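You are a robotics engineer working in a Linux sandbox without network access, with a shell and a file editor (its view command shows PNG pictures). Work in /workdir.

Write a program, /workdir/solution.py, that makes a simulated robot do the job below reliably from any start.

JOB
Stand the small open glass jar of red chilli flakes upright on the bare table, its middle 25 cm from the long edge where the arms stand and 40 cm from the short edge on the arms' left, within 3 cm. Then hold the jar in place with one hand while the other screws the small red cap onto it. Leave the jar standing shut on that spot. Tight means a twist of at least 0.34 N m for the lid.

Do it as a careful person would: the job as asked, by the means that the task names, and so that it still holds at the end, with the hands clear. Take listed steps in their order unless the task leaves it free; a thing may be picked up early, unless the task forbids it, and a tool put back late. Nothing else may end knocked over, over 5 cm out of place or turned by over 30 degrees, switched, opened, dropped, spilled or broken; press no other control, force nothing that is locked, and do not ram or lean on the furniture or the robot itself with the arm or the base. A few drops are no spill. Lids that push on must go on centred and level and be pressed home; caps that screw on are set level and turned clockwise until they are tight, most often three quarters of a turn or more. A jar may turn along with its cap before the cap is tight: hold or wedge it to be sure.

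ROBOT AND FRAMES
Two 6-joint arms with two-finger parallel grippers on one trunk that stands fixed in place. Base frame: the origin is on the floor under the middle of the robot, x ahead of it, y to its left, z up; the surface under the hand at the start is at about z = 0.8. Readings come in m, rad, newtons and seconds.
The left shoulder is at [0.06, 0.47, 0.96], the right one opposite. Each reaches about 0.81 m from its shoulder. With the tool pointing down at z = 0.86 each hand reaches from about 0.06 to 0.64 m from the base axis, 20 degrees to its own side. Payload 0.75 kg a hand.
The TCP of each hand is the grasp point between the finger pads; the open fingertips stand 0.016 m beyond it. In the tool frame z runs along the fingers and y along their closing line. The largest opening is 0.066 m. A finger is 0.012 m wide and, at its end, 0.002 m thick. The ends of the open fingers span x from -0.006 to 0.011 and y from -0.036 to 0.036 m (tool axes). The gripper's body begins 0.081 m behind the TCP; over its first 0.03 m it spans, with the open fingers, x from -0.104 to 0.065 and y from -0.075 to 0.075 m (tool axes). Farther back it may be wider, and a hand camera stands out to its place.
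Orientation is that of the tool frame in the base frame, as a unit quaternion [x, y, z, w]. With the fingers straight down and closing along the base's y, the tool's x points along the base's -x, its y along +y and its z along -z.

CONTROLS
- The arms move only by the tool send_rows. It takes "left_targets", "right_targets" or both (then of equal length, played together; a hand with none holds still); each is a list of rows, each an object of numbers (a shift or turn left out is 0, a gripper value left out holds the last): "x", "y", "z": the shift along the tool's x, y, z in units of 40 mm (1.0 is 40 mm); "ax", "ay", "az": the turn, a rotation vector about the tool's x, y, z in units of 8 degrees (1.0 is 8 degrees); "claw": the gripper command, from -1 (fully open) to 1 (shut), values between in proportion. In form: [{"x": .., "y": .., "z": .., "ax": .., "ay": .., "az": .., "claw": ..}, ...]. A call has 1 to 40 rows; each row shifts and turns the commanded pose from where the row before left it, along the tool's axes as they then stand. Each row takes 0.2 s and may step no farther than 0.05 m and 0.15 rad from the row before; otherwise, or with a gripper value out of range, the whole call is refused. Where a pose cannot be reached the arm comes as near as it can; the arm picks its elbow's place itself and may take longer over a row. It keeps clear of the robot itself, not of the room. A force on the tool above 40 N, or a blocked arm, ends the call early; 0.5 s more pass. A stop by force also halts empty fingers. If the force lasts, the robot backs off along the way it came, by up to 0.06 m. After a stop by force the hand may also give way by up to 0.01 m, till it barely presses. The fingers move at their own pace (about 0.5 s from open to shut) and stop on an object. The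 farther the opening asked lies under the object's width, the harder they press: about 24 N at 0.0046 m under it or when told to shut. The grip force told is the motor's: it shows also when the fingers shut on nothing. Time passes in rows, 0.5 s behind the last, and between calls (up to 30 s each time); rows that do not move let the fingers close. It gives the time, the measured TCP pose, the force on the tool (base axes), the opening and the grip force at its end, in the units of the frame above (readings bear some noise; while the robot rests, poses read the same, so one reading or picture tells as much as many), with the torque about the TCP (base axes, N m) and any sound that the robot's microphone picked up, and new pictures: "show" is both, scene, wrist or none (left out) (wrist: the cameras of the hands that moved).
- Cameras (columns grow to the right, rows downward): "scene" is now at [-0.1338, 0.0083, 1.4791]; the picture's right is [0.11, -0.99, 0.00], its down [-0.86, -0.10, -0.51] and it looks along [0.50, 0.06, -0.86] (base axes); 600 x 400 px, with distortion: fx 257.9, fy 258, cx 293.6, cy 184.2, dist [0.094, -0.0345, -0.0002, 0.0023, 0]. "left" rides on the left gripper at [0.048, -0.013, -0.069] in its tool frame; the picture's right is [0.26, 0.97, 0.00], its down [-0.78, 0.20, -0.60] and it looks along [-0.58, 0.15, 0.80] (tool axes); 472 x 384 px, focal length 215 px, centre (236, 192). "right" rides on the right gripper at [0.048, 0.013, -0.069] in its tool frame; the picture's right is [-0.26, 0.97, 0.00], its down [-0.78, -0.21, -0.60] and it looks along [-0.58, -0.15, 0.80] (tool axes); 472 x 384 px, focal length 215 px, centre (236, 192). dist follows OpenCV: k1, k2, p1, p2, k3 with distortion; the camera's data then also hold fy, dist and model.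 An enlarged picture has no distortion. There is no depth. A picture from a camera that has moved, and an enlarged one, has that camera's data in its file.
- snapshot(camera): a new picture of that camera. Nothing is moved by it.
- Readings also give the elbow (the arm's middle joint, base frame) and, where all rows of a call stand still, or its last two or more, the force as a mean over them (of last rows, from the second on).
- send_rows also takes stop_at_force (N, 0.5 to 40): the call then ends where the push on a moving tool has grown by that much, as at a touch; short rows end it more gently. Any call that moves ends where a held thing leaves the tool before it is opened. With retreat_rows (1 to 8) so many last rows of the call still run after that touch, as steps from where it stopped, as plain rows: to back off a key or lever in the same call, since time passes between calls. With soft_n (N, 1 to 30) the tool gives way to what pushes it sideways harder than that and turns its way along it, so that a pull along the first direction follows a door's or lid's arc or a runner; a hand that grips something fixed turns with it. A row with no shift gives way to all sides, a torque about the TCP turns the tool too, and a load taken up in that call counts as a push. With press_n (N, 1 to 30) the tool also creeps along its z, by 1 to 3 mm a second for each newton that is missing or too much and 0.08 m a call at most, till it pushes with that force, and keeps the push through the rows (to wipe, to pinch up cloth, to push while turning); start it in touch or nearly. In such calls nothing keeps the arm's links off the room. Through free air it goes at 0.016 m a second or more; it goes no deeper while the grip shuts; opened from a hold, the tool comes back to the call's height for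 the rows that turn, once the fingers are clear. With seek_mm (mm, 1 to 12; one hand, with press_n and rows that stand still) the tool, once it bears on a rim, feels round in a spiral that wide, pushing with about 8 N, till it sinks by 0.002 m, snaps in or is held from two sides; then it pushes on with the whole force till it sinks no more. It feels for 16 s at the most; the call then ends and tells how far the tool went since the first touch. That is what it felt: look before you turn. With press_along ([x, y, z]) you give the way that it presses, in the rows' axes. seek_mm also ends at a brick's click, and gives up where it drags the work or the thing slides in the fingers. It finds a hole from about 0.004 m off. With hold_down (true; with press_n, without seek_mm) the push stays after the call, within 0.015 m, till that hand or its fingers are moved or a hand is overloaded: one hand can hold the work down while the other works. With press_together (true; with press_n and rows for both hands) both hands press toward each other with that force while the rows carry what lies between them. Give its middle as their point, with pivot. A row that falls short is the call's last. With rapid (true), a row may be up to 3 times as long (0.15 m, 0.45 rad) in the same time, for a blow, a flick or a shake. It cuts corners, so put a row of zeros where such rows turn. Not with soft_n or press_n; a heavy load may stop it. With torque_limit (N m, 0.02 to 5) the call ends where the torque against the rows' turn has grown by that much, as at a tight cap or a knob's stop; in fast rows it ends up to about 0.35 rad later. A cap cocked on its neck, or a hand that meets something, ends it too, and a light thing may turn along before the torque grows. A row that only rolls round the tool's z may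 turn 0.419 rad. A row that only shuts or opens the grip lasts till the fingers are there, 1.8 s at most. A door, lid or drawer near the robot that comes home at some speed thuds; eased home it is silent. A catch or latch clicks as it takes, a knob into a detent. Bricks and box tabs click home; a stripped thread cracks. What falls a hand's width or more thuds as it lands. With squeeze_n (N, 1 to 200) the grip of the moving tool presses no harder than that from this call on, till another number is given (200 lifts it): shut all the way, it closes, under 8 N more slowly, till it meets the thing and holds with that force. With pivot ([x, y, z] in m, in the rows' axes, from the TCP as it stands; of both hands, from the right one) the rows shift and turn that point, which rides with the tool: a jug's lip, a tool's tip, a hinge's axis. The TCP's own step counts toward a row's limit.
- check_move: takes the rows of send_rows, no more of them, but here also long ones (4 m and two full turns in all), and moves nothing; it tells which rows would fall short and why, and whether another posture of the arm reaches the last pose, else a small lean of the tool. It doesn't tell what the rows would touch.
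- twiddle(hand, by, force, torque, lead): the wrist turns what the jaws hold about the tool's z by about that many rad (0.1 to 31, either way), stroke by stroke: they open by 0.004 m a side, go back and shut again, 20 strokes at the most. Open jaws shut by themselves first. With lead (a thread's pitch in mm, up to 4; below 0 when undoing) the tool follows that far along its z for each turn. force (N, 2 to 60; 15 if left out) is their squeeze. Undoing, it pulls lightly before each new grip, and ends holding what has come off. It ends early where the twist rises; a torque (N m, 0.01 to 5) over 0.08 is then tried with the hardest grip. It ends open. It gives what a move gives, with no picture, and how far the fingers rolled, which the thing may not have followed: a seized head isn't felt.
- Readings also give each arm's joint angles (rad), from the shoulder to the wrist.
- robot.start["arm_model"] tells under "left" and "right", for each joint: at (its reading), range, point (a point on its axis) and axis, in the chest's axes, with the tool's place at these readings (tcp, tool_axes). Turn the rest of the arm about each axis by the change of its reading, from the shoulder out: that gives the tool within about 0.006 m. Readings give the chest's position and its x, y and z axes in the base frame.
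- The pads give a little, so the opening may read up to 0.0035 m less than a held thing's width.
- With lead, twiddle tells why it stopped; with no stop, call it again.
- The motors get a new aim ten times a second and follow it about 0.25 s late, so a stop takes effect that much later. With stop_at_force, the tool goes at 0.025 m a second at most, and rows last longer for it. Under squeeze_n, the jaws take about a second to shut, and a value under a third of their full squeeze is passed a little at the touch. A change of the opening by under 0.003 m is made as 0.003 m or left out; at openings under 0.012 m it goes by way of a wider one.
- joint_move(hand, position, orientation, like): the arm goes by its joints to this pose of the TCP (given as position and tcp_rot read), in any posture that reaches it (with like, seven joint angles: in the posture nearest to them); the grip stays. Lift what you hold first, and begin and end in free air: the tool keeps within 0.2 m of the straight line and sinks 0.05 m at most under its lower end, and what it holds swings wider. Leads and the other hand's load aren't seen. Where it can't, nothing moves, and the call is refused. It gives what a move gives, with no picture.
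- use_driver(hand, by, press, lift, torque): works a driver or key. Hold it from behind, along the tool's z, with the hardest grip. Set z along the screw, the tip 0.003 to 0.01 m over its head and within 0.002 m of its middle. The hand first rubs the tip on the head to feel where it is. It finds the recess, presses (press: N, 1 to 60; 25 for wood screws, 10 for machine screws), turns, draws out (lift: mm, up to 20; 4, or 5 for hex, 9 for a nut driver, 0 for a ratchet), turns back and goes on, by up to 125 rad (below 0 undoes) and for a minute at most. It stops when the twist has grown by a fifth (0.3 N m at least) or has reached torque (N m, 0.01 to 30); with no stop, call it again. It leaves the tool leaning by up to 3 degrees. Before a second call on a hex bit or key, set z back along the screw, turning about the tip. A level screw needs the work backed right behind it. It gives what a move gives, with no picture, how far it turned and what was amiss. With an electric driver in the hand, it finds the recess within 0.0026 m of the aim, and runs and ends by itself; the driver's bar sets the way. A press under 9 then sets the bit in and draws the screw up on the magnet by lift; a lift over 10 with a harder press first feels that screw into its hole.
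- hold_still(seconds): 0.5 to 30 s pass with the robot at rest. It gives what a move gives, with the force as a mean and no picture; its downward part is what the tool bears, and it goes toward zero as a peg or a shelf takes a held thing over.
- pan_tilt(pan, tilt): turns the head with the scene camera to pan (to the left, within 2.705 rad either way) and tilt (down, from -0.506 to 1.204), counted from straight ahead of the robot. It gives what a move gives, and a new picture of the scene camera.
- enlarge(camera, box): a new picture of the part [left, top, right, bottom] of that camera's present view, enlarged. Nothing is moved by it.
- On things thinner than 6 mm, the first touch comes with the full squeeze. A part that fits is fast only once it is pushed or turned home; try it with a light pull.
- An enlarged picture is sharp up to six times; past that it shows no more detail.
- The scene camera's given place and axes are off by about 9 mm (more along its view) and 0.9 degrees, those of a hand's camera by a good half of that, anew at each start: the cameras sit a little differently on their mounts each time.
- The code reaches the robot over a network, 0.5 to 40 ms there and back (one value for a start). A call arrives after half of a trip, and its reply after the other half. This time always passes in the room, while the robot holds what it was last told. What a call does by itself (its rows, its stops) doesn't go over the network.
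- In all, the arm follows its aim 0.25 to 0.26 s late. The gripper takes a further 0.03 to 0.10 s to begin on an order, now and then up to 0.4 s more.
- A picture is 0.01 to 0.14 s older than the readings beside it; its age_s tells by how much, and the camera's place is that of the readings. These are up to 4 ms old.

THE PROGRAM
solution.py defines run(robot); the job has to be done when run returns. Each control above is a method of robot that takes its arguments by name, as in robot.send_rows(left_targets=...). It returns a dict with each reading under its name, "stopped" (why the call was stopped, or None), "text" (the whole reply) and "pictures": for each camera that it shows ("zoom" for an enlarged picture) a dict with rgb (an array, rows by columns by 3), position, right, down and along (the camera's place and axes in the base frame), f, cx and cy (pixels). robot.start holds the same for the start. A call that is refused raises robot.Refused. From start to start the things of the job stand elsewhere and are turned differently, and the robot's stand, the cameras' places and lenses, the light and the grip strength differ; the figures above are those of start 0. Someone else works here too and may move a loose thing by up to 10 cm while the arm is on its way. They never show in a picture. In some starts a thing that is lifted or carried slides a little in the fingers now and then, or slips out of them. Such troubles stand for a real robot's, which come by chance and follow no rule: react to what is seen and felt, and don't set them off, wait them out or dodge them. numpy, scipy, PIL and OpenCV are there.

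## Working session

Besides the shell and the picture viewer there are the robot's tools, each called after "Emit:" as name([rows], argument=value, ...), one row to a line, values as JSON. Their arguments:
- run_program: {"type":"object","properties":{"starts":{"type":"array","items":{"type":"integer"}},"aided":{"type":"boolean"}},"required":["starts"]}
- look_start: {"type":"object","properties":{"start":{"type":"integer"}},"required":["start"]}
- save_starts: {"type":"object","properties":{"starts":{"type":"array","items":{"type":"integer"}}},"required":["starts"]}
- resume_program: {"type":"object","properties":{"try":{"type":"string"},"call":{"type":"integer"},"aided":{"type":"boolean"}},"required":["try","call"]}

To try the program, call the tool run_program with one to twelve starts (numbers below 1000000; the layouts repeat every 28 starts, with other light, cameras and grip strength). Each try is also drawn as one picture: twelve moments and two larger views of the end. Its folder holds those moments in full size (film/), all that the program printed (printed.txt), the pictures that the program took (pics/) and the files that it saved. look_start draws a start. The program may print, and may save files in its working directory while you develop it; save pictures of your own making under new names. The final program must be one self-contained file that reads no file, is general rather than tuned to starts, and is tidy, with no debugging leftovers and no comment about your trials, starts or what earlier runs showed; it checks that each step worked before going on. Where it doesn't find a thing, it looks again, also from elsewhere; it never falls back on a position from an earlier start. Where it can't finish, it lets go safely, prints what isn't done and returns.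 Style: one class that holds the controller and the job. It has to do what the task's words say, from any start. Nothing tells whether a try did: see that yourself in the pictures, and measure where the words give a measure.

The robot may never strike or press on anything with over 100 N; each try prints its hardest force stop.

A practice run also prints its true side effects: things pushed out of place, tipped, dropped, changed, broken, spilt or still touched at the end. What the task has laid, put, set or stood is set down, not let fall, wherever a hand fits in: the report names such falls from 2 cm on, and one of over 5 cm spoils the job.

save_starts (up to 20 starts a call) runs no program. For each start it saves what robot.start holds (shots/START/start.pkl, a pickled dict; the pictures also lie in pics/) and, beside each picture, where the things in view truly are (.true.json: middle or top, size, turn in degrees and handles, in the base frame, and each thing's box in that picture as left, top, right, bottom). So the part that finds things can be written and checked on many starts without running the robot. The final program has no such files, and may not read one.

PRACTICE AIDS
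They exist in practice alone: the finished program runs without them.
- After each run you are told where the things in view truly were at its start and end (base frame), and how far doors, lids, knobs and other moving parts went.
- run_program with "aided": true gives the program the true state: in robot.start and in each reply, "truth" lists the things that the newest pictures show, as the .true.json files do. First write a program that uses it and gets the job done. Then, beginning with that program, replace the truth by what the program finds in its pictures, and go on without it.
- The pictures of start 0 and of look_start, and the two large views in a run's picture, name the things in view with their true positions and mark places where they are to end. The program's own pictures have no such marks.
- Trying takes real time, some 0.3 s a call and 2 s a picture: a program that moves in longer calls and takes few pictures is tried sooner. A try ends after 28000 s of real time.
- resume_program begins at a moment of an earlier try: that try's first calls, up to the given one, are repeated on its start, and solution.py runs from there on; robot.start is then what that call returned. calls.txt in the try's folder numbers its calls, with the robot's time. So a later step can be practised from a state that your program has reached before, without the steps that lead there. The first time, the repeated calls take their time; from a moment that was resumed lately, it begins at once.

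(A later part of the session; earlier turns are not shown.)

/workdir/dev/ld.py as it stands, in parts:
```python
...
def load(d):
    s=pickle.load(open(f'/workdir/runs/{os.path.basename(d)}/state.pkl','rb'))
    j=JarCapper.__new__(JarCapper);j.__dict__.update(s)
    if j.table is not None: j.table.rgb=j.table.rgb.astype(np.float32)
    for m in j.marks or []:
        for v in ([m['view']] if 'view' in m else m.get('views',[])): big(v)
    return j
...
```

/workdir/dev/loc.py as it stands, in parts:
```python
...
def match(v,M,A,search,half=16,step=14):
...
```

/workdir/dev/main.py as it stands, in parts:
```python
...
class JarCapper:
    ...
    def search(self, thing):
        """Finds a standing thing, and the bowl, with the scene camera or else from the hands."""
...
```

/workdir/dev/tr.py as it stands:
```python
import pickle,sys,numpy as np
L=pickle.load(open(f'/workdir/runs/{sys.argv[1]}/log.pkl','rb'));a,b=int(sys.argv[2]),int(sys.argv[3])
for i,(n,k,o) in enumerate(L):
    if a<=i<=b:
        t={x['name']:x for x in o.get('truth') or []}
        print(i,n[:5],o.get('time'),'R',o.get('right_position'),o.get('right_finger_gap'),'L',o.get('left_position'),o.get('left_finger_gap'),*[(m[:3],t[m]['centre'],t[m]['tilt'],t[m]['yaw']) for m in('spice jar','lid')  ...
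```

View /workdir/runs/027_start42/film.png

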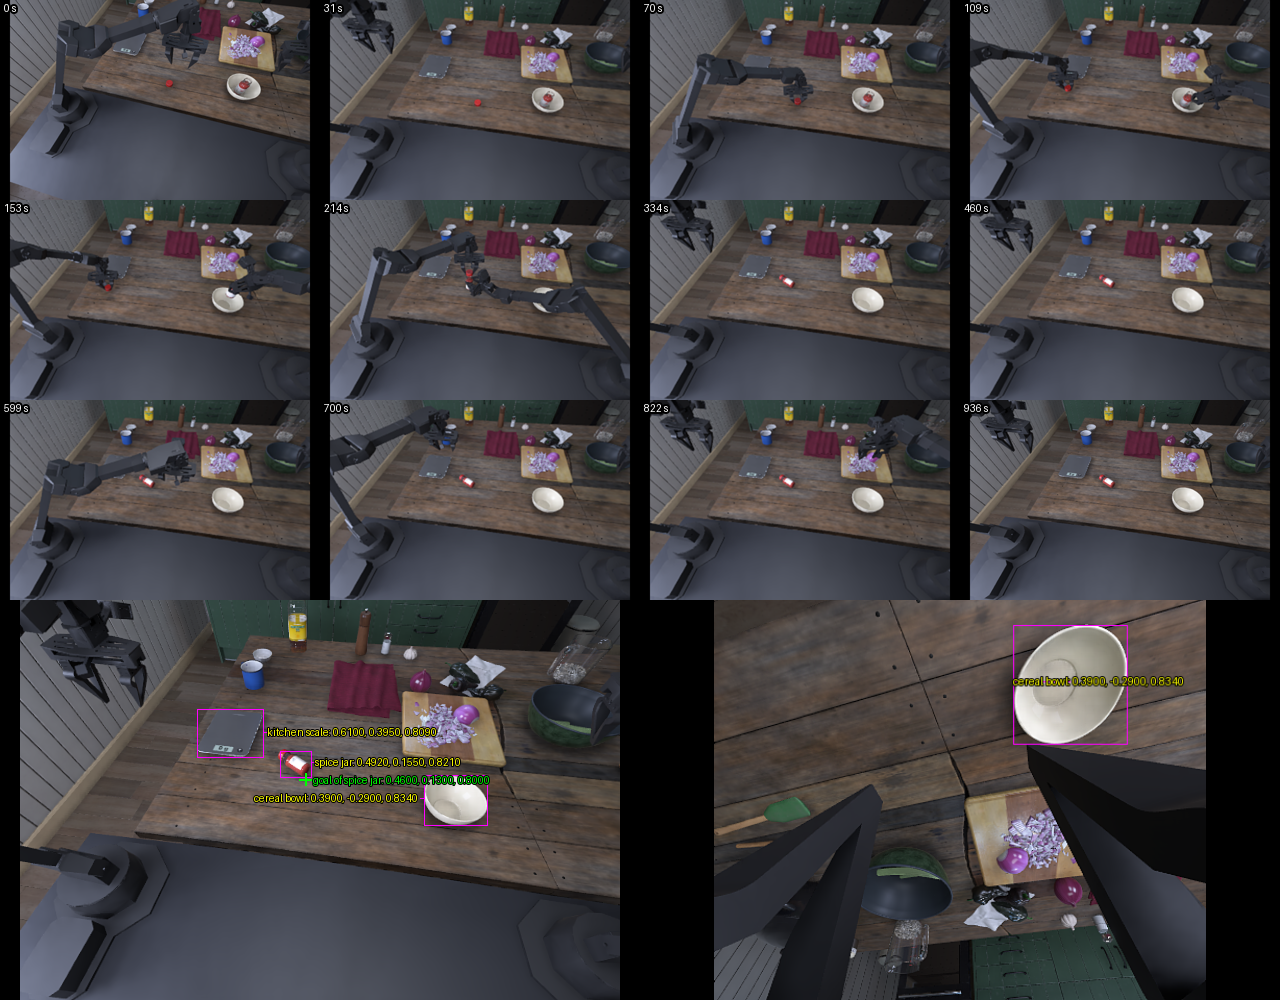

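```bash
cd /workdir; awk '/== seat_cap/{f=1} f' runs/027_start42/out.txt | cut -c1-175 | head -100
```

```text
== seat_cap #156 t 210.1
    drive #157 l send at [461.  127.4 935. ] miss [-1.4 -0.3  0.3] 0.4 F [-19.3, 16.5, -4.0] tw 0.01 rMz 0.05 gap 37.4 el 0.99 t 212.5
    drive #158 r send at [458.5 130.7 868. ] miss [ 1.4 -1.8 -4.2] 0.8 F [-6.2, -7.4, 5.6]  rMz -0.08 gap 39.9 el 1.22 t 214.5
  gauge #160 off [ 3.9 -2.1 13.8] tilts [ 0. -0.] [ 1.1 -1.2] [0.55 0.94] held | truth [ 4. -2. 15.] 1 2 yaw -61.0 -90.0
    drive #161 l send at [458.  129.5 920.5] miss [-0.9  0.1  5.9] 0.5 F [20.4, -18.0, 2.0] tw -0.04 rMz -0.06 gap 37.4 el 1.08 t 216.6
    drive #162 l send at [456.2 130.5 923.1] miss [ 0.9 -0.9  3.3] 0.3 F [20.3, -17.2, 0.9] tw -0.01 rMz 0.00 gap 37.4 el 1.10 t 217.3
    drive #163 l send at [456.8 129.7 924.7] miss [ 0.3 -0.1  1.7] 0.1 F [-7.8, 5.8, -7.1] tw 0.01 rMz -0.01 gap 37.4 el 1.09 t 218.1
  gauge #165 off [-0.4 -0.1  4.1] tilts [ 0.  -0.1] [-0.   0.1] [0.53 1.  ] held | truth [0. 0. 5.] 1 0 yaw -61.0 -90.0
== feel_for_neck #165 t 218.8
    drive #166 l send at [456.9 130.  920.4] miss [-0.4  0.  -3.5] 0.3 F [-12.5, 10.8, -1.2] tw 0.06 rMz -0.04 gap 37.4 el 1.09 t 220.8
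  gauge #168 off [-0.7  0.2 -0.9] tilts [ 0. -0.] [ 0.9 -0.3] [0.56 1.  ] held | truth [0. 1. 0.] 1 1 yaw -61.0 -90.0
    drive #169 l send at [457.4 129.6 919.3] miss [ 1.   0.2 -2.2] 0.4 F [-9.9, 7.9, 0.8] tw -0.02 rMz -0.01 gap 37.4 el 1.09 t 222.7
  gauge #171 off [ 0.1 -0.3 -1.9] tilts [ 0.  -0.1] [0.7 0.1] [0.52 1.  ] held | truth [ 0.  0. -2.] 1 1 yaw -61.0 -90.0
    drive #172 l send at [457.7 129.5 918.9] miss [-0.1  1.  -1.9] 0.4 F [-8.8, 5.6, -0.8] tw -0.01 rMz -0.04 gap 37.4 el 1.09 t 224.6
  gauge #174 off [-0.3  0.1 -2.2] tilts [ 0.  -0.1] [ 0.8 -0.2] [0.53 0.99] held | truth [ 0.  1. -2.] 1 1 yaw -61.0 -89.0
    drive #175 l send at [458.1 129.5 918.4] miss [ 0.7 -0.2 -1.5] 0.2 F [-11.6, 8.6, 1.3] tw 0.02 rMz 0.08 gap 37.4 el 1.09 t 226.5
  gauge #177 off [ 0.3 -0.3 -2.4] tilts [ 0.  -0.1] [ 0.6 -0.3] [0.54 1.  ] held | truth [ 0.  0. -2.] 1 1 yaw -61.0 -90.0
    drive #178 l send at [457.9 129.8 918.4] miss [-0.7  0.6 -1.5] 0.4 F [-4.7, 2.9, 0.8] tw -0.03 rMz -0.01 gap 37.4 el 1.09 t 228.4
  gauge #180 off [-0.2  0.3 -2.6] tilts [ 0. -0.] [ 0.9 -0.6] [0.55 0.99] held | truth [ 0.  1. -2.] 1 1 yaw -61.0 -89.0
    drive #181 l send at [457.5 130.3 912.9] miss [-0.4  0.2 -5.1] 0.5 F [-1.1, -0.2, 5.0] tw 0.02 rMz 0.01 gap 37.4 el 1.09 t 230.6
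  gauge #183 off [-0.4  0.4 -8.2] tilts [ 0. -0.] [ 1.6 -0.6] [0.55 0.98] held | truth [-1.  0. -8.] 1 1 yaw -61.0 -89.0
    drive #184 l send at [457.6 130.3 912.5] miss [-0.4  0.4 -4.7] 0.5 F [-2.6, 1.3, 4.3] tw -0.01 rMz -0.01 gap 37.4 el 1.09 t 232.5
  gauge #186 off [-0.4  0.4 -8.8] tilts [ 0. -0.] [ 1.7 -0.9] [0.54 0.99] held | truth [ 0.  0. -8.] 1 1 yaw -61.0 -89.0
    drive #187 l send at [457.7 130.3 912. ] miss [-0.3  0.2 -3.9] 0.4 F [-2.8, 1.5, 4.0] tw 0.01 rMz 0.00 gap 37.4 el 1.09 t 234.4
  gauge #189 off [-0.5  0.6 -9.3] tilts [ 0. -0.] [ 1.8 -1.1] [0.54 0.99] held | truth [-1.  0. -9.] 1 1 yaw -61.0 -89.0
== let_cap_settle #189 t 235.1
  gauge #193 off [-2.8 -5.5 -9. ] tilts [ 0. -0.] [-0.1 -1.8] [0.49 1.  ] free | truth [ -3.  -6. -10.] 3 3 yaw -59.0 -93.0
== regrip_cap #193 t 238.2
    drive #194 l send at [458.6 129.6 914.4] miss [-0.4 -0.1 -0.2] 0.3 F [6.1, -7.4, 0.5] tw 0.04 rMz 0.01 gap 48.3 el 1.08 t 239.3
  gauge #196 off [-2.7 -5.5 -9.2] tilts [ 0.1 -0. ] [-0.4 -2.2] [0.51 1.  ] free | truth [ -3.  -6. -10.] 3 3 yaw -59.0 -93.0
    drive #197 l send at [454.6 125.  913.9] miss [-0.4  0.4 -3.8] 0.5 F [-7.9, 7.1, 1.5] tw -0.02 rMz 0.05 gap 48.3 el 1.08 t 241.8
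  gauge #199 off [-2.5 -5.4 -9.1] tilts [ 0.  -0.1] [-0.2 -2.1] [0.48 1.  ] free | truth [ -3.  -6. -10.] 3 3 yaw -59.0 -93.0
    drive #200 l send at [454.1 124.4 912.7] miss [-0.   0.6 -2.5] 0.3 F [-8.8, 6.1, 0.5] tw 0.01 rMz 0.02 gap 48.3 el 1.08 t 243.8
  gauge #202 off [-2.6 -5.5 -9.1] tilts [ 0. -0.] [-0.1 -2. ] [0.49 0.99] free | truth [ -3.  -6. -10.] 3 3 yaw -59.0 -93.0
== shut cap #202 t 244.6
== lift_cap_off #203 t 246.4
  gauge #205 off [-2.3 -5.5 -8.9] tilts [ 0. -0.] [-0.3 -1.9] [0.46 1.  ] held | truth [ -2.  -6. -10.] 3 3 yaw -58.0 -93.0
    drive #206 l send at [453.8 124.9 912.5] miss [ 0.9 -0.4  5.9] 0.8 F [-4.1, 3.0, -12.4] tw 0.05 rMz -0.03 gap 37.9 el 1.08 t 249.5
  gauge #208 off [-2.3 -5.4 -9. ] tilts [ 0. -0.] [-0.4 -1.6] [0.47 1.  ] held | truth [-3. -6. -9.] 2 2 yaw -58.0 -92.0
== regrip_cap #208 t 250.2
    drive #211 l send at [455.1 125.7 913.9] miss [-0.6 -0.7 -0.2] 0.2 F [-3.6, 2.8, -0.7] tw 0.01 rMz -0.03 gap 48.0 el 1.08 t 253.3
  gauge #213 off [-2.4 -5.1 -9.1] tilts [ 0. -0.] [ 0.1 -1.8] [0.5 1. ] free | truth [ -2.  -5. -10.] 2 2 yaw -58.0 -92.0
    drive #214 l send at [455.  123.8 910.3] miss [-0.3  0.9  0.2] 0.4 F [-2.6, 3.1, 4.4] tw -0.06 rMz -0.04 gap 48.0 el 1.08 t 255.8
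  gauge #216 off [-2.4 -5.1 -9.2] tilts [ 0. -0.] [ 0.  -1.8] [0.52 1.  ] free | truth [ -2.  -5. -10.] 2 2 yaw -58.0 -92.0
== shut cap #216 t 256.6
    drive #218 l send at [450.  112.4 911.7] miss [ 5.1 11.8 -1.8] 2.2 F [14.4, -18.1, 2.0] tw -0.17 rMz -0.01 gap 30.6 el 1.08 t 261.6
    drive #219 l send at [448.1 114.1 911.6] miss [ 2.3 -2.   6. ] 1.5 F [21.0, -25.9, -2.3] tw -0.04 rMz -0.07 gap 30.1 el 1.09 t 263.2
  gauge #221 off [-0.9 -5.6 -8.1] tilts [-0.  0.] [2.  1.7] [0.45 0.58] held | truth [ 2.  2. -9.] 7 7 yaw -20.0 -55.0
== regrip_cap #221 t 263.9
    drive #224 l send at [446.2 114.4 910.3] miss [ 2.  -0.5  1.3] 0.4 F [11.3, -10.6, 4.1] tw 0.11 rMz -0.03 gap 48.1 el 1.10 t 269.1
  gauge #226 off [ 2.4 -2.  -8.9] tilts [ 0. -0.] [5.6 6.1] [0.29 0.99] free | truth [ 4.  1. -9.] 8 8 yaw -23.0 -57.0
    drive #227 l send at [456.8 125.1 910.7] miss [ 0.6 -1.   0.6] 0.5 F [-9.2, 6.7, -3.4] tw 0.02 rMz -0.08 gap 47.9 el 1.10 t 271.8
  gauge #229 off [  0.3  -3.9 -12.2] tilts [ 0. -0.] [5.  6.9] [0.34 0.99] free | truth [ 4.  1. -9.] 8 8 yaw -23.0 -57.0
== shut cap #229 t 272.6
    drive #231 l send at [451.9 115.9 910.6] miss [6.  8.3 0.7] 1.9 F [-10.8, 3.0, -0.2] tw -0.28 rMz 0.13 gap 31.2 el 1.10 t 281.7
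    drive #232 l send at [452.1 116.4 911.5] miss [ 0.2 -0.9  5. ] 1.0 F [15.3, -18.5, 0.3] tw -0.23 rMz 0.22 gap 31.0 el 1.10 t 283.2
  gauge #234 off None tilts [ 0. -0.] [5.  6.9] [0.21 0.21] held | truth [  9.  13. -11.] 21 21 yaw 3.0 -29.0
Setback: the cap isn't seen over the jar.
== regroup #234 t 284.0
    drive #237 l send at [453.6 114.7 941.1] miss [ 0.5 -0.2  3.9] 0.1 F [1.1, -0.9, -8.5] tw 0.02 rMz 0.06 gap 66.0 el 1.03 t 287.8
    drive #238 l send at [416.7 149.  999.6] miss [ 0.3 -0.9  0.4] 0.2 F [11.8, -10.3, -1.0] tw -0.03 rMz 0.07 gap 66.0 el 1.21 t 289.2
    drive #239 l send at [ 327.6  442.9 1147.1] miss [ 2.4 -1.1 -7.1] 1.1 F [13.1, -1.7, 7.8] tw 0.02 rMz 0.05 gap 66.0 el 1.56 t 293.8
    drive #243 r send at [458.  130.9 944.5] miss [0.7 0.4 0.5] 0.2 F [14.4, 18.3, -8.1]  rMz 0.03 gap 65.8 el 1.24 t 298.8
    drive #244 r send at [ 430.2   89.9 1005.2] miss [ 0.9 -0.3 -5.2] 0.3 F [10.8, 18.3, -3.3]  rMz -0.02 gap 65.8 el 1.50 t 300.1
    drive #245 r join at [ 327.3 -443.5 1145.9] miss [ 2.7  1.7 -5.9] 1.5 F [11.2, 2.5, 7.6]  rMz -0.06 gap 65.8 el 1.57 t 303.3
== search jar #246 t 304.0
  locate #248 jar shares [0.12 0.11 0.07]
  locate #249 jar shares [0.13 0.13 0.11]
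  locate #251 jar shares [0.12 0.11 0.06]
  locate #252 jar shares [0.14 0.13 0.11]
  locate #254 jar shares [0.1  0.09 0.07]
  locate #255 jar shares [0.11 0.11 0.1 ]
    drive #256 l send at [ 321.1  251.5 1052.7] miss [-1.1 -1.5 -2.7] 0.6 F [0.7, 0.2, 6.3] tw -0.02 rMz 0.04 gap 66.0 el 1.86 t 307.7
  look #257 left 80 change [ 0.  -1.  -0.9] [ 0.1 -0.1 -0.1] play [ 0.   0.  -0.  -0.   0.  -0.1]
  locate #257 jar shares [0.2  0.17 0.16]
    drive #258 l send at [ 498.8  247.7 1048.7] miss [1.2 2.3 1.3] 0.5 F [-16.2, 8.5, -7.7] tw 0.02 rMz 0.03 gap 66.0 el 1.30 t 311.0
  look #259 left 80 change [ 0.6  0.8 -0. ] [ 0.1 -0.1 -0.2] play [-0.  -0.   0.1 -0.  -0.  -0.1]
  locate #259 jar shares [0.29 0.29 0.29] foot [499.9 198.  800.2] tilt [ 0. -0.] -truth [ 7.9 43.  29.2] (tilt 90)
    drive #260 l send at [ 331.5  440.7 1141.8] miss [-1.5  1.1 -1.8] 0.6 F [13.1, -1.4, 6.9] tw 0.07 rMz 0.05 gap 66.0 el 1.57 t 315.1
  locate #262 cap shares [0. 0. 0.]
== take_cap #262 t 315.8
== search cap #262 t 315.8
  locate #264 cap shares [0.24 0.14 0.12]
  locate #265 cap shares [0.43 0.43 0.41]
  locate #267 cap shares [0.28 0.14 0.13]
  locate #268 cap shares [0.43 0.42 0.42]
  locate #270 cap shares [0.22 0.17 0.16]
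  locate #271 cap shares [0.43 0.42 0.42]
    drive #272 l send at [ 318.4  249.3 1049.2] miss [1.6 0.7 0.8] 0.2 F [-0.3, -0.3, 7.3] tw -0.03 rMz 0.05 gap 66.0 el 1.88 t 319.0
  look #273 left 80 change [-0.3 -0.9 -0.9] [ 0.1 -0.1 -0.1] play [-0.   0.  -0.   0.  -0.  -0.1]
  locate #273 cap shares [0.31 0.3  0.3 ]
    drive #274 l send at [ 501.7  252.  1047.1] miss [-1.7 -2.   2.9] 0.3 F [-14.8, 8.9, -6.7] tw 0.01 rMz 0.04 gap 66.0 el 1.32 t 322.3
  look #275 left 80 change [ 1.7  0.1 -0.2] [ 0.   0.  -0.1] play [-0.  -0.   0.1  0.  -0.1  0. ]
  locate #275 cap shares [0.3  0.24 0.24]
    drive #276 l send at [ 499.9   48.6 1047.5] miss [-0.1  1.6  2.3] 0.3 F [-19.1, 21.6, -10.4] tw 0.03 rMz 0.05 gap 66.0 el 0.57 t 325.8
  look #277 left 80 change [ 0.5 -1.1  0.2] [-0.  -0.1  0.2] play [ 0.   0.1 -0.  -0.2 -0.1  0.2]
  locate #277 cap shares [0.35 0.35 0.33]
    drive #278 l send at [ 321.7   -2.5 1041.2] miss [-1.7  2.5  8.8] 1.3 F [11.5, -28.6, 7.6] tw -0.06 rMz 0.05 gap 66.0 el 0.77 t 329.0
  look #279 left 80 change [-0.4  0.1  0.1] [0.  0.  0.1] play [-0.1 -0.  -0.1 -0.   0.  -0. ]
  locate #279 cap shares [0.24 0.18 0.17]
```

```bash
cd /workdir; awk '/== stand_jar/{f=1} f' runs/027_start41/out.txt | cut -c1-185 | grep -v '^    drive' | head -90
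```

```text
== stand_jar #48 t 76.4
== search jar #48 t 76.4
  locate #50 jar shares [0.14 0.14 0.14]
  locate #51 jar shares [0.69 0.69 0.69] foot [ 390.2 -237.6  810.2] tilt [ 0. -0.] -truth [0.3 1.4 2.2] (tilt 0)
== choose_spot #51 t 76.4
  spot [456.7  86.8 800. ] bowl [ 0.388 -0.236  0.8  ] room 35.6
== fetch_jar #51 t 76.4
  look #53 right 68 change [-1.2 -0.6 -0.7] [ 0.1 -0.1  0.1] play [ 0.  -0.  -0.   0.  -0.1  0. ]
  locate #53 jar shares [0.3 0.3] foot [ 390.  -239.5  809.7] tilt [0. 0.] -truth [-0.  -0.5  1.7] (tilt 0)
  look #55 right 44 change [ 1.   0.3 -1.1] [ 0.   0.  -0.2] play [-0.   0.  -0.1  0.   0.   0. ]
  locate #55 jar shares [0.36 0.36] foot [ 390.  -239.2  810.1] tilt [0. 0.] -truth [ 0.  -0.2  2.1] (tilt 0)
  locate #57 jar shares [0.21 0.2 ]
Setback: the jar isn't where it was.
== regroup #57 t 87.5
  locate #58 cap shares [1. 1. 1.] foot [401.1 320.8 820.9] tilt [-0.5  0.1] -truth [ 2.1  0.8 -0.1] (tilt 1) tcp-foot [-0.9 -0.3 19.3] gap 37.1
== search jar #62 t 95.7
  locate #64 jar shares [0.14 0.14 0.14]
  locate #65 jar shares [0.68 0.68 0.68] foot [ 390.3 -237.4  810.1] tilt [ 0. -0.] -truth [0.4 1.6 2.1] (tilt 0)
== stand_jar #65 t 95.7
== search jar #65 t 95.7
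  locate #67 jar shares [0.14 0.14 0.14]
  locate #68 jar shares [0.69 0.68 0.68] foot [ 390.7 -237.5  809.7] tilt [ 0. -0.] -truth [0.7 1.5 1.7] (tilt 0)
== choose_spot #68 t 95.7
  spot [456.7  86.8 800. ] bowl [ 0.388 -0.236  0.8  ] room 35.6
== fetch_jar #68 t 95.7
  look #70 right 69 change [-0.2  0.2 -0.5] [-0.  -0.1  0.1] play [-0. -0. -0.  0. -0.  0.]
  locate #70 jar shares [0.28 0.28] foot [ 390.8 -238.6  809.7] tilt [ 0. -0.] -truth [0.8 0.4 1.7] (tilt 0)
  look #72 right 42 change [ 0.1 -0.2 -0.7] [ 0.1  0.  -0.1] play [-0.   0.   0.   0.  -0.1 -0.1]
  locate #72 jar shares [0.34 0.34] foot [ 390.3 -239.   810.1] tilt [0. 0.] -truth [0.3 0.  2.1] (tilt 0)
  locate #74 jar shares [0.22 0.22]
Setback: the jar isn't where it was.
== regroup #74 t 107.3
  locate #75 cap shares [1. 1. 1.] foot [401.7 320.2 822.8] tilt [-1.2  0.1] -truth [ 1.5  0.2 -0.2] (tilt 1) tcp-foot [-1.1 -0.2 19.2] gap 37.1
== search jar #79 t 115.4
  locate #81 jar shares [0.15 0.15 0.14]
  locate #82 jar shares [0.7  0.7  0.69] foot [ 390.6 -237.5  809.5] tilt [ 0. -0.] -truth [0.7 1.5 1.5] (tilt 0)
== stand_jar #82 t 115.4
== search jar #82 t 115.4
  locate #84 jar shares [0.15 0.15 0.14]
  locate #85 jar shares [0.7  0.69 0.69] foot [ 390.6 -237.5  809.6] tilt [ 0. -0.] -truth [0.6 1.5 1.6] (tilt 0)
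== choose_spot #85 t 115.4
  spot [456.7  86.8 800. ] bowl [ 0.388 -0.236  0.8  ] room 35.6
== fetch_jar #85 t 115.4
  look #87 right 68 change [-0.2  0.6 -0.4] [-0.  -0.3  0.4] play [ 0. -0. -0.  0.  0.  0.]
  locate #87 jar shares [0.3 0.3] foot [ 390.7 -238.5  809.5] tilt [0. 0.] -truth [0.7 0.5 1.5] (tilt 0)
  look #89 right 51 change [-0.1 -0.1 -0.9] [-0.  0. -0.] play [-0.  -0.  -0.1  0.   0.1  0. ]
  locate #89 jar shares [0.32 0.32] foot [ 390.7 -238.8  809.5] tilt [0. 0.] -truth [0.7 0.2 1.5] (tilt 0)
  locate #93 jar shares [0.19 0.18]
Setback: the jar isn't where it was.
== regroup #93 t 128.7
  locate #94 cap shares [1. 1. 1.] foot [402.4 320.3 824.5] tilt [-1.9  0.3] -truth [ 2.1  0.3 -0.5] (tilt 1) tcp-foot [-1.2 -0.2 19.1] gap 37.1
== search jar #98 t 136.8
  locate #100 jar shares [0.15 0.15 0.15]
  locate #101 jar shares [0.69 0.69 0.68] foot [ 390.8 -237.4  809.5] tilt [ 0. -0.] -truth [0.8 1.6 1.5] (tilt 0)
== stand_jar #101 t 136.8
== search jar #101 t 136.8
  locate #103 jar shares [0.15 0.15 0.15]
  locate #104 jar shares [0.7 0.7 0.7] foot [ 390.7 -237.4  809.6] tilt [ 0. -0.] -truth [0.7 1.6 1.6] (tilt 0)
== choose_spot #104 t 136.8
  spot [456.7  86.8 800. ] bowl [ 0.388 -0.236  0.8  ] room 35.6
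== fetch_jar #104 t 136.8
  look #106 right 66 change [-0.4 -0.  -0.1] [ 0.  -0.1  0.3] play [ 0. -0. -0.  0.  0.  0.]
  locate #106 jar shares [0.28 0.28] foot [ 391.4 -238.3  809.6] tilt [0. 0.] -truth [1.4 0.7 1.6] (tilt 0)
  look #108 right 40 change [-0.   0.1 -1. ] [-0.  0. -0.] play [-0.   0.   0.   0.  -0.  -0.1]
  locate #108 jar shares [0.34 0.33] foot [ 390.7 -238.6  809.7] tilt [0. 0.] -truth [0.7 0.4 1.7] (tilt 0)
  locate #110 jar shares [0.27 0.24] foot [ 392.1 -237.9  808.1] tilt [0. 0.] -truth [2.1 1.1 0.1] (tilt 0) tcp-foot [-0.2 -1.5 50.1] gap 66.1
== shut jar #110 t 148.2
  locate #112 jar shares [0.41 0.41] foot [ 392.8 -240.   809. ] tilt [0. 0.] -truth [0.8 1.  1. ] (tilt 0) tcp-foot [ 0.1  0.5 49.4] gap 42.0
  locate #114 jar shares [0.3 0.3 0.3] foot [ 389.3 -241.9  817.2] tilt [1.  0.4] -truth [1.2 0.4 1.2] (tilt 0) tcp-foot [ 3.   2.1 73.4] gap 42.0
  locate #114 jar shares [0.41 0.39 0.39] foot [ 388.2 -242.3  813.6] tilt [4.2 1.7] -truth [ 2.8  1.2 -2.6] (tilt 0) tcp-foot [ 4.1  2.6 76.9] gap 42.0
Setback: the jar has slid in the fingers.
== regroup #114 t 152.8
== set_down jar #114 t 152.8
  locate #116 jar shares [0.36 0.36 0.36] foot [ 388.5 -243.   806.3] tilt [3.4 0.9] -truth [ 2.4  1.8 -2.8] (tilt 1) tcp-foot [ 2.8  1.6 77.3] gap 42.0
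  locate #116 jar shares [0.41 0.4  0.36] foot [ 389.1 -243.   806.2] tilt [3.  0.9] -truth [ 2.7  1.9 -2.9] (tilt 1) tcp-foot [ 2.2  1.6 77.4] gap 42.0
  locate #119 cap shares [1. 1. 1.] foot [403.2 320.3 826.1] tilt [-2.2  0.5] -truth [1.9 0.4 0.1] (tilt 2) tcp-foot [-1.3 -0.1 19. ] gap 37.1
== search jar #123 t 169.1
  locate #125 jar shares [0.15 0.15 0.15]
  locate #126 jar shares [0.68 0.67 0.67] foot [ 388.4 -240.7  810.5] tilt [ 0. -0.] -truth [0.5 2.3 2.5] (tilt 0)
== stand_jar #126 t 169.1
== search jar #126 t 169.1
  locate #128 jar shares [0.16 0.16 0.16]
  locate #129 jar shares [0.7  0.7  0.69] foot [ 388.7 -240.9  810.1] tilt [ 0. -0.] -truth [0.7 2.1 2.1] (tilt 0)
== choose_spot #129 t 169.1
  spot [456.7  86.8 800. ] bowl [ 0.388 -0.236  0.8  ] room 35.6
== fetch_jar #129 t 169.1
  look #131 right 67 change [-0.2 -0.4 -0.3] [ 0.  -0.4  0.1] play [ 0.  -0.   0.  -0.  -0.1 -0.1]
  locate #131 jar shares [0.29 0.28] foot [ 389.1 -242.4  809.4] tilt [0. 0.] -truth [1.1 0.6 1.4] (tilt 0)
  look #133 right 48 change [ 0.4  0.1 -1.6] [ 0.   0.2 -0.1] play [ 0.  0. -0.  0. -0.  0.]
  locate #133 jar shares [0.32 0.32] foot [ 388.9 -242.7  809.8] tilt [0. 0.] -truth [0.9 0.3 1.8] (tilt 0)
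```

```bash
cd /workdir; cat > dev/seat.py <<'E'
import pickle,sys,glob,re,numpy as np
for d in sorted(glob.glob('/workdir/runs/%s_*'%sys.argv[1])):
    T=open(d+'/out.txt').read()
    if '== feel_for_neck' not in T: continue
    s=T[T.index('== feel_for_neck'):].split('== screw_cap')[0].split('== regroup')[0]
    out=[]
    for l in s.split('\n'):
        m=re.match(r'  gauge #(\d+) off \[(.*?)\] tilts \[.*?\] \[(.*?)\]',l)
        if m: out.append('(%s t%.1f)'%(' '.join(m.group(2).split()),np.hypot(*map(float,m.group(3).split()))))
        elif l.startswith('=='): out.append(l.split()[1][:8])
        elif l.startswith('    drive'):
            m=re.search(r'(\w) \w+ at.*miss \[(.*?)\].*F \[(.*?)\]',l);out.append('%s[%s F%s]'%(m.group(1),m.group(2).split()[2],m.group(3).split(', ')[2]))
    print(d.split('runs/')[1],*out[:int(sys.argv[2]) if len(sys.argv)>2 else 30]);print()
E
python3 dev/seat.py 027 24
```

```text
027_start29 feel_for l[-3.7 F-1.7] (-1.2 0.5 -0.2 t0.9) l[-3.5 F5.1] (0.9 -0.5 -1. t0.2) l[-2.1 F1.8] (0.1 1. -2.1 t0.5) l[-0.2 F5.0] (0.3 -1. -3.9 t0.3) l[-1.5 F0.5] (-0. -0.9 -11.8 t1.1) let_cap_ (-0. -0.9 -11.8 t0.9)

027_start32 feel_for l[-1.4 F0.3] (-0.8 0. -2.4 t0.6) l[0.3 F-1.8] (0.8 0.3 -4.5 t0.5) l[-2.4 F5.2] (0.4 -0.3 -11.8 t0.4) let_cap_ (0. -0.3 -11.9 t0.4)

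027_start33 feel_for l[-3.8 F10.6] (-1. 0.3 0.2 t1.4) l[-4.3 F4.1] (-0.5 0.1 0.1 t1.3) l[-1.3 F6.0] (1.1 0.5 -3.4 t1.1) l[-2.9 F6.7] (0.2 0.3 -10.5 t2.0) let_cap_ (0.7 0.2 -11.9 t0.9)

027_start36 feel_for l[-3.9 F0.9] (-1.4 0.8 -0.1 t0.8) l[0. F-2.8] (0.6 -0.7 -5.5 t1.0) l[-1. F3.3] (-0.3 -1.3 -11.8 t1.1) let_cap_ (-0.3 -1.2 -11.8 t0.8)

027_start37 feel_for l[1.3 F-2.3] (-0.8 0.8 -5.6 t1.3) l[-0.9 F6.5] (-0.1 -0.7 -11.7 t1.0) let_cap_ (-0.2 -0.7 -11.8 t0.8)

027_start38 feel_for l[-3.9 F-1.5] (-1. 0.7 -0. t1.3) l[-0.1 F7.0] (0.7 -0.6 -4.5 t1.1) l[-1.9 F6.8] (0.1 -1. -11.7 t0.5) let_cap_ (-0.4 -0.7 -11.7 t0.9)

027_start39 feel_for l[3.9 F-1.2] (-0. 0.5 -7.9 t1.6) l[-1.1 F2.0] (0.1 -0.8 -11.5 t1.1) let_cap_ (0. -0.7 -11.6 t0.7)

027_start40 feel_for l[-4.1 F-0.7] (-0.9 0.8 0.1 t1.3) l[-4.1 F1.5] (1.7 -1.8 -0.3 t0.1) l[-2.9 F2.8] (-0.6 0.4 -1.2 t0.8) l[-2.8 F4.2] (0.7 -0.9 -1.7 t0.9) l[-1.9 F4.7] (0.6 -0.7 -2.6 t0.8) l[-1.4 F-4.0] (-0.1 -0.7 -11.6 t0.9) let_cap_ (-0.3 -0.8 -11.7 t0.4)

027_start41 feel_for l[-3.6 F-0.9] (-0.8 0.5 -0.5 t1.0) l[-3.5 F0.7] (0.4 -0.4 -0.5 t0.9) l[-1.5 F-6.1] (-0.7 0.7 -2.8 t1.3) l[-6. F0.3] (-0.9 0.7 -7.5 t2.0) l[-5.3 F0.7] (-0.8 0.6 -7.8 t1.9) l[-5. F1.7] (-0.8 0.6 -8.1 t1.8) let_cap_ (-0. -0.3 -12.1 t0.9)

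027_start42 feel_for l[-3.5 F-1.2] (-0.7 0.2 -0.9 t0.9) l[-2.2 F0.8] (0.1 -0.3 -1.9 t0.7) l[-1.9 F-0.8] (-0.3 0.1 -2.2 t0.8) l[-1.5 F1.3] (0.3 -0.3 -2.4 t0.7) l[-1.5 F0.8] (-0.2 0.3 -2.6 t1.1) l[-5.1 F5.0] (-0.4 0.4 -8.2 t1.7) l[-4.7 F4.3] (-0.4 0.4 -8.8 t1.9) l[-3.9 F4.0] (-0.5 0.6 -9.3 t2.1) let_cap_ (-2.8 -5.5 -9. t1.8) regrip_c l[-0.2 F0.5] (-2.7 -5.5 -9.2 t2.2) l[-3.8 F1.5] (-2.5 -5.4 -9.1 t2.1)

027_start43 feel_for l[-4.2 F7.7] (-2.1 1. 0.1 t0.9) l[-1.1 F3.1] (0.5 0.3 -3.5 t0.5) l[-1.3 F1.6] (-0.1 -0.7 -11.6 t1.0) let_cap_ (-0.3 -0.6 -11.9 t0.3)

027_start54 feel_for l[-1.6 F0.6] (-0.4 0.3 -2.4 t0.8) l[0.5 F0.1] (0.8 -0.5 -4.6 t0.9) l[-1.2 F2.1] (0.2 -0.6 -11.8 t0.9) let_cap_ (0.2 -0.7 -11.7 t0.7)
```

```bash
cd /workdir; python3 dev/tr.py 027_start42 184 196 | cut -c1-260; python3 - <<'E'
import pickle
L=pickle.load(open('/workdir/runs/027_start42/log.pkl','rb'))
for i in range(187,194):
    n,k,o=L[i];print(i,n,k if n!='enlarge' else '',o.get('left_wrist_force'),o.get('left_torque'),o.get('left_grasp_force'),o.get('right_wrist_force'),o.get('left_joint angles'))
print(L[191][2]['text'])
E
cat dev/v.py
```

```text
184 send_ 232.5 R [0.4744, 0.1218, 0.873] 0.0399 L [0.4614, 0.1356, 0.9121] 0.0374 ('spi', [0.462, 0.136, 0.85], 1, -61.0) ('lid', [0.462, 0.136, 0.901], 1, -89.0)
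185 send_ 233.2 R [0.4744, 0.1218, 0.873] 0.0399 L [0.4614, 0.1356, 0.9119] 0.0374 ('spi', [0.462, 0.136, 0.85], 1, -61.0) ('lid', [0.462, 0.136, 0.901], 1, -89.0)
186 enlar None R None None L None None ('spi', [0.462, 0.136, 0.85], 1, -61.0) ('lid', [0.462, 0.136, 0.901], 1, -89.0)
187 send_ 234.4 R [0.4744, 0.1219, 0.873] 0.0399 L [0.4614, 0.1357, 0.9116] 0.0374 ('spi', [0.462, 0.136, 0.85], 1, -61.0) ('lid', [0.461, 0.136, 0.9], 1, -89.0)
188 send_ 235.1 R [0.4744, 0.1219, 0.873] 0.0399 L [0.4613, 0.1356, 0.9111] 0.0374 ('spi', [0.462, 0.136, 0.85], 1, -61.0) ('lid', [0.461, 0.136, 0.9], 1, -89.0)
189 enlar None R None None L None None ('spi', [0.462, 0.136, 0.85], 1, -61.0) ('lid', [0.461, 0.136, 0.9], 1, -89.0)
190 send_ 236.5 R [0.4744, 0.1219, 0.873] 0.0399 L [0.4611, 0.1357, 0.911] 0.0374 ('spi', [0.462, 0.136, 0.85], 1, -61.0) ('lid', [0.461, 0.136, 0.9], 2, -89.0)
191 send_ 237.4 R [0.4734, 0.1227, 0.8725] 0.04 L [0.4619, 0.1349, 0.9137] 0.0483 ('spi', [0.461, 0.137, 0.851], 3, -59.0) ('lid', [0.458, 0.131, 0.9], 3, -93.0)
192 send_ 238.2 R [0.4734, 0.1226, 0.8723] 0.04 L [0.4619, 0.1349, 0.9138] 0.0483 ('spi', [0.461, 0.137, 0.851], 3, -59.0) ('lid', [0.458, 0.131, 0.9], 3, -93.0)
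193 enlar None R None None L None None ('spi', [0.461, 0.137, 0.851], 3, -59.0) ('lid', [0.458, 0.131, 0.9], 3, -93.0)
194 send_ 239.3 R [0.4734, 0.1226, 0.8723] 0.04 L [0.4623, 0.1351, 0.914] 0.0483 ('spi', [0.461, 0.137, 0.851], 3, -59.0) ('lid', [0.458, 0.131, 0.9], 3, -93.0)
195 send_ 240.1 R [0.4734, 0.1226, 0.8723] 0.04 L [0.4623, 0.1351, 0.914] 0.0483 ('spi', [0.461, 0.137, 0.851], 3, -59.0) ('lid', [0.458, 0.131, 0.9], 3, -93.0)
196 enlar None R None None L None None ('spi', [0.461, 0.137, 0.851], 3, -59.0) ('lid', [0.458, 0.131, 0.9], 3, -93.0)
187 send_rows {'left_targets': [{'x': -0.0009458762557590372, 'y': -0.00038357630847548826, 'z': -0.010416147615674443, 'ax': 0.004795345949300475, 'ay': -0.00306495300887161, 'az': -0.0003225914834152291}]} [-2.8, 1.5, 4.0] [0.24, 0.32, 0.03] 25.0 [-0.3, -1.3, 3.6] [0.716, 0.654, 0.0, 1.086, -0.058, 1.417, 1.009]
188 send_rows {'left_targets': [{}], 'right_targets': [{}], 'show': 'wrist'} [-3.0, 2.1, 3.2] [0.24, 0.32, 0.02] 24.8 [-1.4, -1.2, 3.5] [0.716, 0.654, 0.0, 1.087, -0.058, 1.417, 1.009]
189 enlarge  None None None None None
190 send_rows {'left_targets': [{'x': -0.015654855072455565, 'y': -0.0054605939208880044, 'z': -0.16224492872903562, 'ax': 0.07640292766580199, 'ay': -0.047634975230628554, 'az': -0.0061341578456372775}, {'x': -0.015655196528222004, 'y': -0.005499678233058906, 'z': -0.1622573490379836, 'ax': 0.0763976410184213, 'ay': -0.04764481945758108, 'az': -0.006121772941114871}]} [0.0, 0.4, -2.9] [-0.07, 0.0, 0.04] 25.3 [-0.9, -0.1, 4.1] [0.716, 0.654, 0.0, 1.087, -0.058, 1.419, 1.007]
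191 send_rows {'left_targets': [{'claw': -0.4545454545454546}]} [-3.4, 2.5, -2.1] [-0.3, -0.23, -0.01] 0.1 [0.2, -1.6, 2.5] [0.717, 0.651, 0.0, 1.086, -0.059, 1.415, 1.007]
192 send_rows {'left_targets': [{}], 'right_targets': [{}], 'show': 'wrist'} [-2.8, 1.5, -1.9] [-0.33, -0.19, 0.0] 0.0 [-1.7, -0.5, 3.2] [0.717, 0.651, 0.0, 1.084, -0.059, 1.417, 1.007]
193 enlarge  None None None None None
time: 237.4
left_position: [0.4619, 0.1349, 0.9137]
left_tcp_rot: [-0.14, 0.99, 0.023, 0.019]
left_wrist_force: [-3.4, 2.5, -2.1]
left_mean force: [1.46, -2.0, -1.16]
left_torque: [-0.3, -0.23, -0.01]
left_finger_gap: 0.0483
left_grasp_force: 0.1
left_joint angles: [0.717, 0.651, 0.0, 1.086, -0.059, 1.415, 1.007]
left_elbow: [0.2328, 0.3189, 1.163]
right_position: [0.4734, 0.1227, 0.8725]
right_tcp_rot: [-0.331, 0.681, 0.322, 0.569]
right_wrist_force: [0.2, -1.6, 2.5]
right_mean force: [-0.68, -0.91, 2.44]
right_torque: [0.16, -0.19, 0.04]
right_finger_gap: 0.04
right_grasp_force: 25.4
right_joint angles: [0.96, 0.979, 0.0, 1.22, -0.019, -0.48, 0.079]
right_elbow: [0.2218, -0.239, 1.078]
left joints allow a turn about the tool's z of: [4.014, -1.92]
chest position: [-0.0, -0.0, 0.9602]
chest axes: [[1.0, 0.0, 0.0], [0.0, 1.0, 0.0], [0.0, 0.0, 1.0]]
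head pan, tilt: [0.152, 0.878]
from ld import *
j=load(sys.argv[1]);calls=[int(a) for a in sys.argv[2:]];ims=[];lab=[]
for m in j.marks:
    if m['call'] not in calls: continue
    if m['tag']=='locate':
        th=cap if m['name']=='cap' else jar
        p=m['pose']
        if p is None:
            p=m['starts'][0]
            for k in range(2): (p,),_=fit([m['view']],[(th,p,m['spread'])])
        ims.append(draw(m['view'],[(th,p)]));lab.append(m['call'])
    else:
        for v in m['views']: ims.append(draw(v,[(jar,m['jar']),(cap,m['cap'])]));lab.append(m['call'])
mont(ims,'o.png',min(4,len(ims)),1,lab)
```

```bash
cd /workdir; cat > dev/t.py <<'E'
import pickle,sys,glob,re,numpy as np
np.set_printoptions(precision=2,suppress=True,linewidth=200)
R=[]
for n,d in enumerate(sorted(glob.glob('/workdir/runs/02[3-7]_*'))):
    T=open(d+'/out.txt').read()
    scr=False
    for l in T.split('\n'):
        if l.startswith('== screw_cap'): scr=True
        m=re.match(r'  gauge #(\d+) off \[(.*?)\] tilts \[(.*?)\] \[(.*?)\] \[.*?\] (\w+) \| truth \[(.*?)\] (\d+) (\d+)',l)
        if m and int(m.group(7))<=1: R.append([n,scr,m.group(5)=='held',*map(float,m.group(2).split()),*map(float,m.group(6).split()),*map(float,m.group(4).split())])
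R=np.array(R);print(len(R))
R=R[np.hypot(R[:,3],R[:,4])<3]
for lo,hi in((8,20),(2,8),(-1,2),(-3,-1),(-6,-3),(-10,-6),(-13,-10),(-20,-13)):
    for held in(1,0):
        k=(R[:,5]>lo)&(R[:,5]<=hi)&(R[:,2]==held)&((R[:,1]==0)|(hi<-12))
        if k.sum()>2: print(lo,hi,'held' if held else 'free',k.sum(),'gauge',R[k,3:6].mean(0),'sd',R[k,3:6].std(0),'truth',R[k,6:9].mean(0),'diff',(R[k,3:6]-R[k,6:9]).mean(0),'sd',(R[k,3:6]-R[k,6:9]).std(0),'tilt',R[k,9:11].mean(0))
E
python3 dev/t.py; python3 dev/v.py 027_start42 189 193 2>&1 | tail -3; cd dev; python3 v.py 027_start42 189 193
```

```text
889
8 20 held 44 gauge [-0.03  0.02 10.77] sd [1.33 1.13 1.61] truth [-0.32  0.11 11.3 ] diff [ 0.29 -0.09 -0.52] sd [0.52 0.44 0.37] tilt [-0.1   0.07]
2 8 held 147 gauge [-0.08 -0.04  4.85] sd [0.91 0.95 1.39] truth [-0.36  0.22  5.35] diff [ 0.29 -0.26 -0.51] sd [0.42 0.41 0.33] tilt [-0.51  0.2 ]
-1 2 held 143 gauge [-0.42  0.04 -0.2 ] sd [0.83 0.95 0.59] truth [-0.69  0.2   0.24] diff [ 0.27 -0.16 -0.44] sd [0.39 0.39 0.33] tilt [-0.04 -0.03]
-3 -1 held 22 gauge [-0.17 -0.21 -1.84] sd [0.6  0.63 0.68] truth [-0.41 -0.09 -1.23] diff [ 0.24 -0.12 -0.61] sd [0.45 0.49 0.4 ] tilt [ 0.16 -0.16]
-6 -3 held 21 gauge [ 0.03  0.06 -4.48] sd [0.67 0.54 0.67] truth [ 0.05 -0.05 -4.05] diff [-0.01  0.1  -0.43] sd [0.42 0.41 0.55] tilt [ 0.11 -0.69]
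-10 -6 held 25 gauge [-0.5   0.26 -7.88] sd [0.36 0.43 0.98] truth [-0.52  0.28 -7.32] diff [ 0.02 -0.02 -0.56] sd [0.36 0.52 0.31] tilt [ 0.94 -0.7 ]
-13 -10 held 12 gauge [  0.02  -0.61 -11.55] sd [0.2  0.43 0.35] truth [  0.    -0.58 -10.92] diff [ 0.02 -0.02 -0.63] sd [0.2  0.54 0.33] tilt [ 0.45 -0.57]
-13 -10 free 38 gauge [ -0.08  -0.42 -11.9 ] sd [0.28 0.36 0.23] truth [ -0.21  -0.32 -11.08] diff [ 0.13 -0.11 -0.82] sd [0.47 0.43 0.35] tilt [ 0.34 -0.14]
-20 -13 held 35 gauge [  0.5   -0.21 -14.96] sd [0.44 0.36 0.34] truth [  0.29  -0.06 -14.  ] diff [ 0.22 -0.15 -0.96] sd [0.54 0.37 0.34] tilt [1.27 0.33]
-20 -13 free 241 gauge [  0.3   -0.22 -14.3 ] sd [0.44 0.34 1.03] truth [  0.14  -0.11 -13.09] diff [ 0.16 -0.11 -1.21] sd [0.59 0.4  0.71] tilt [ 0.13 -0.04]
```

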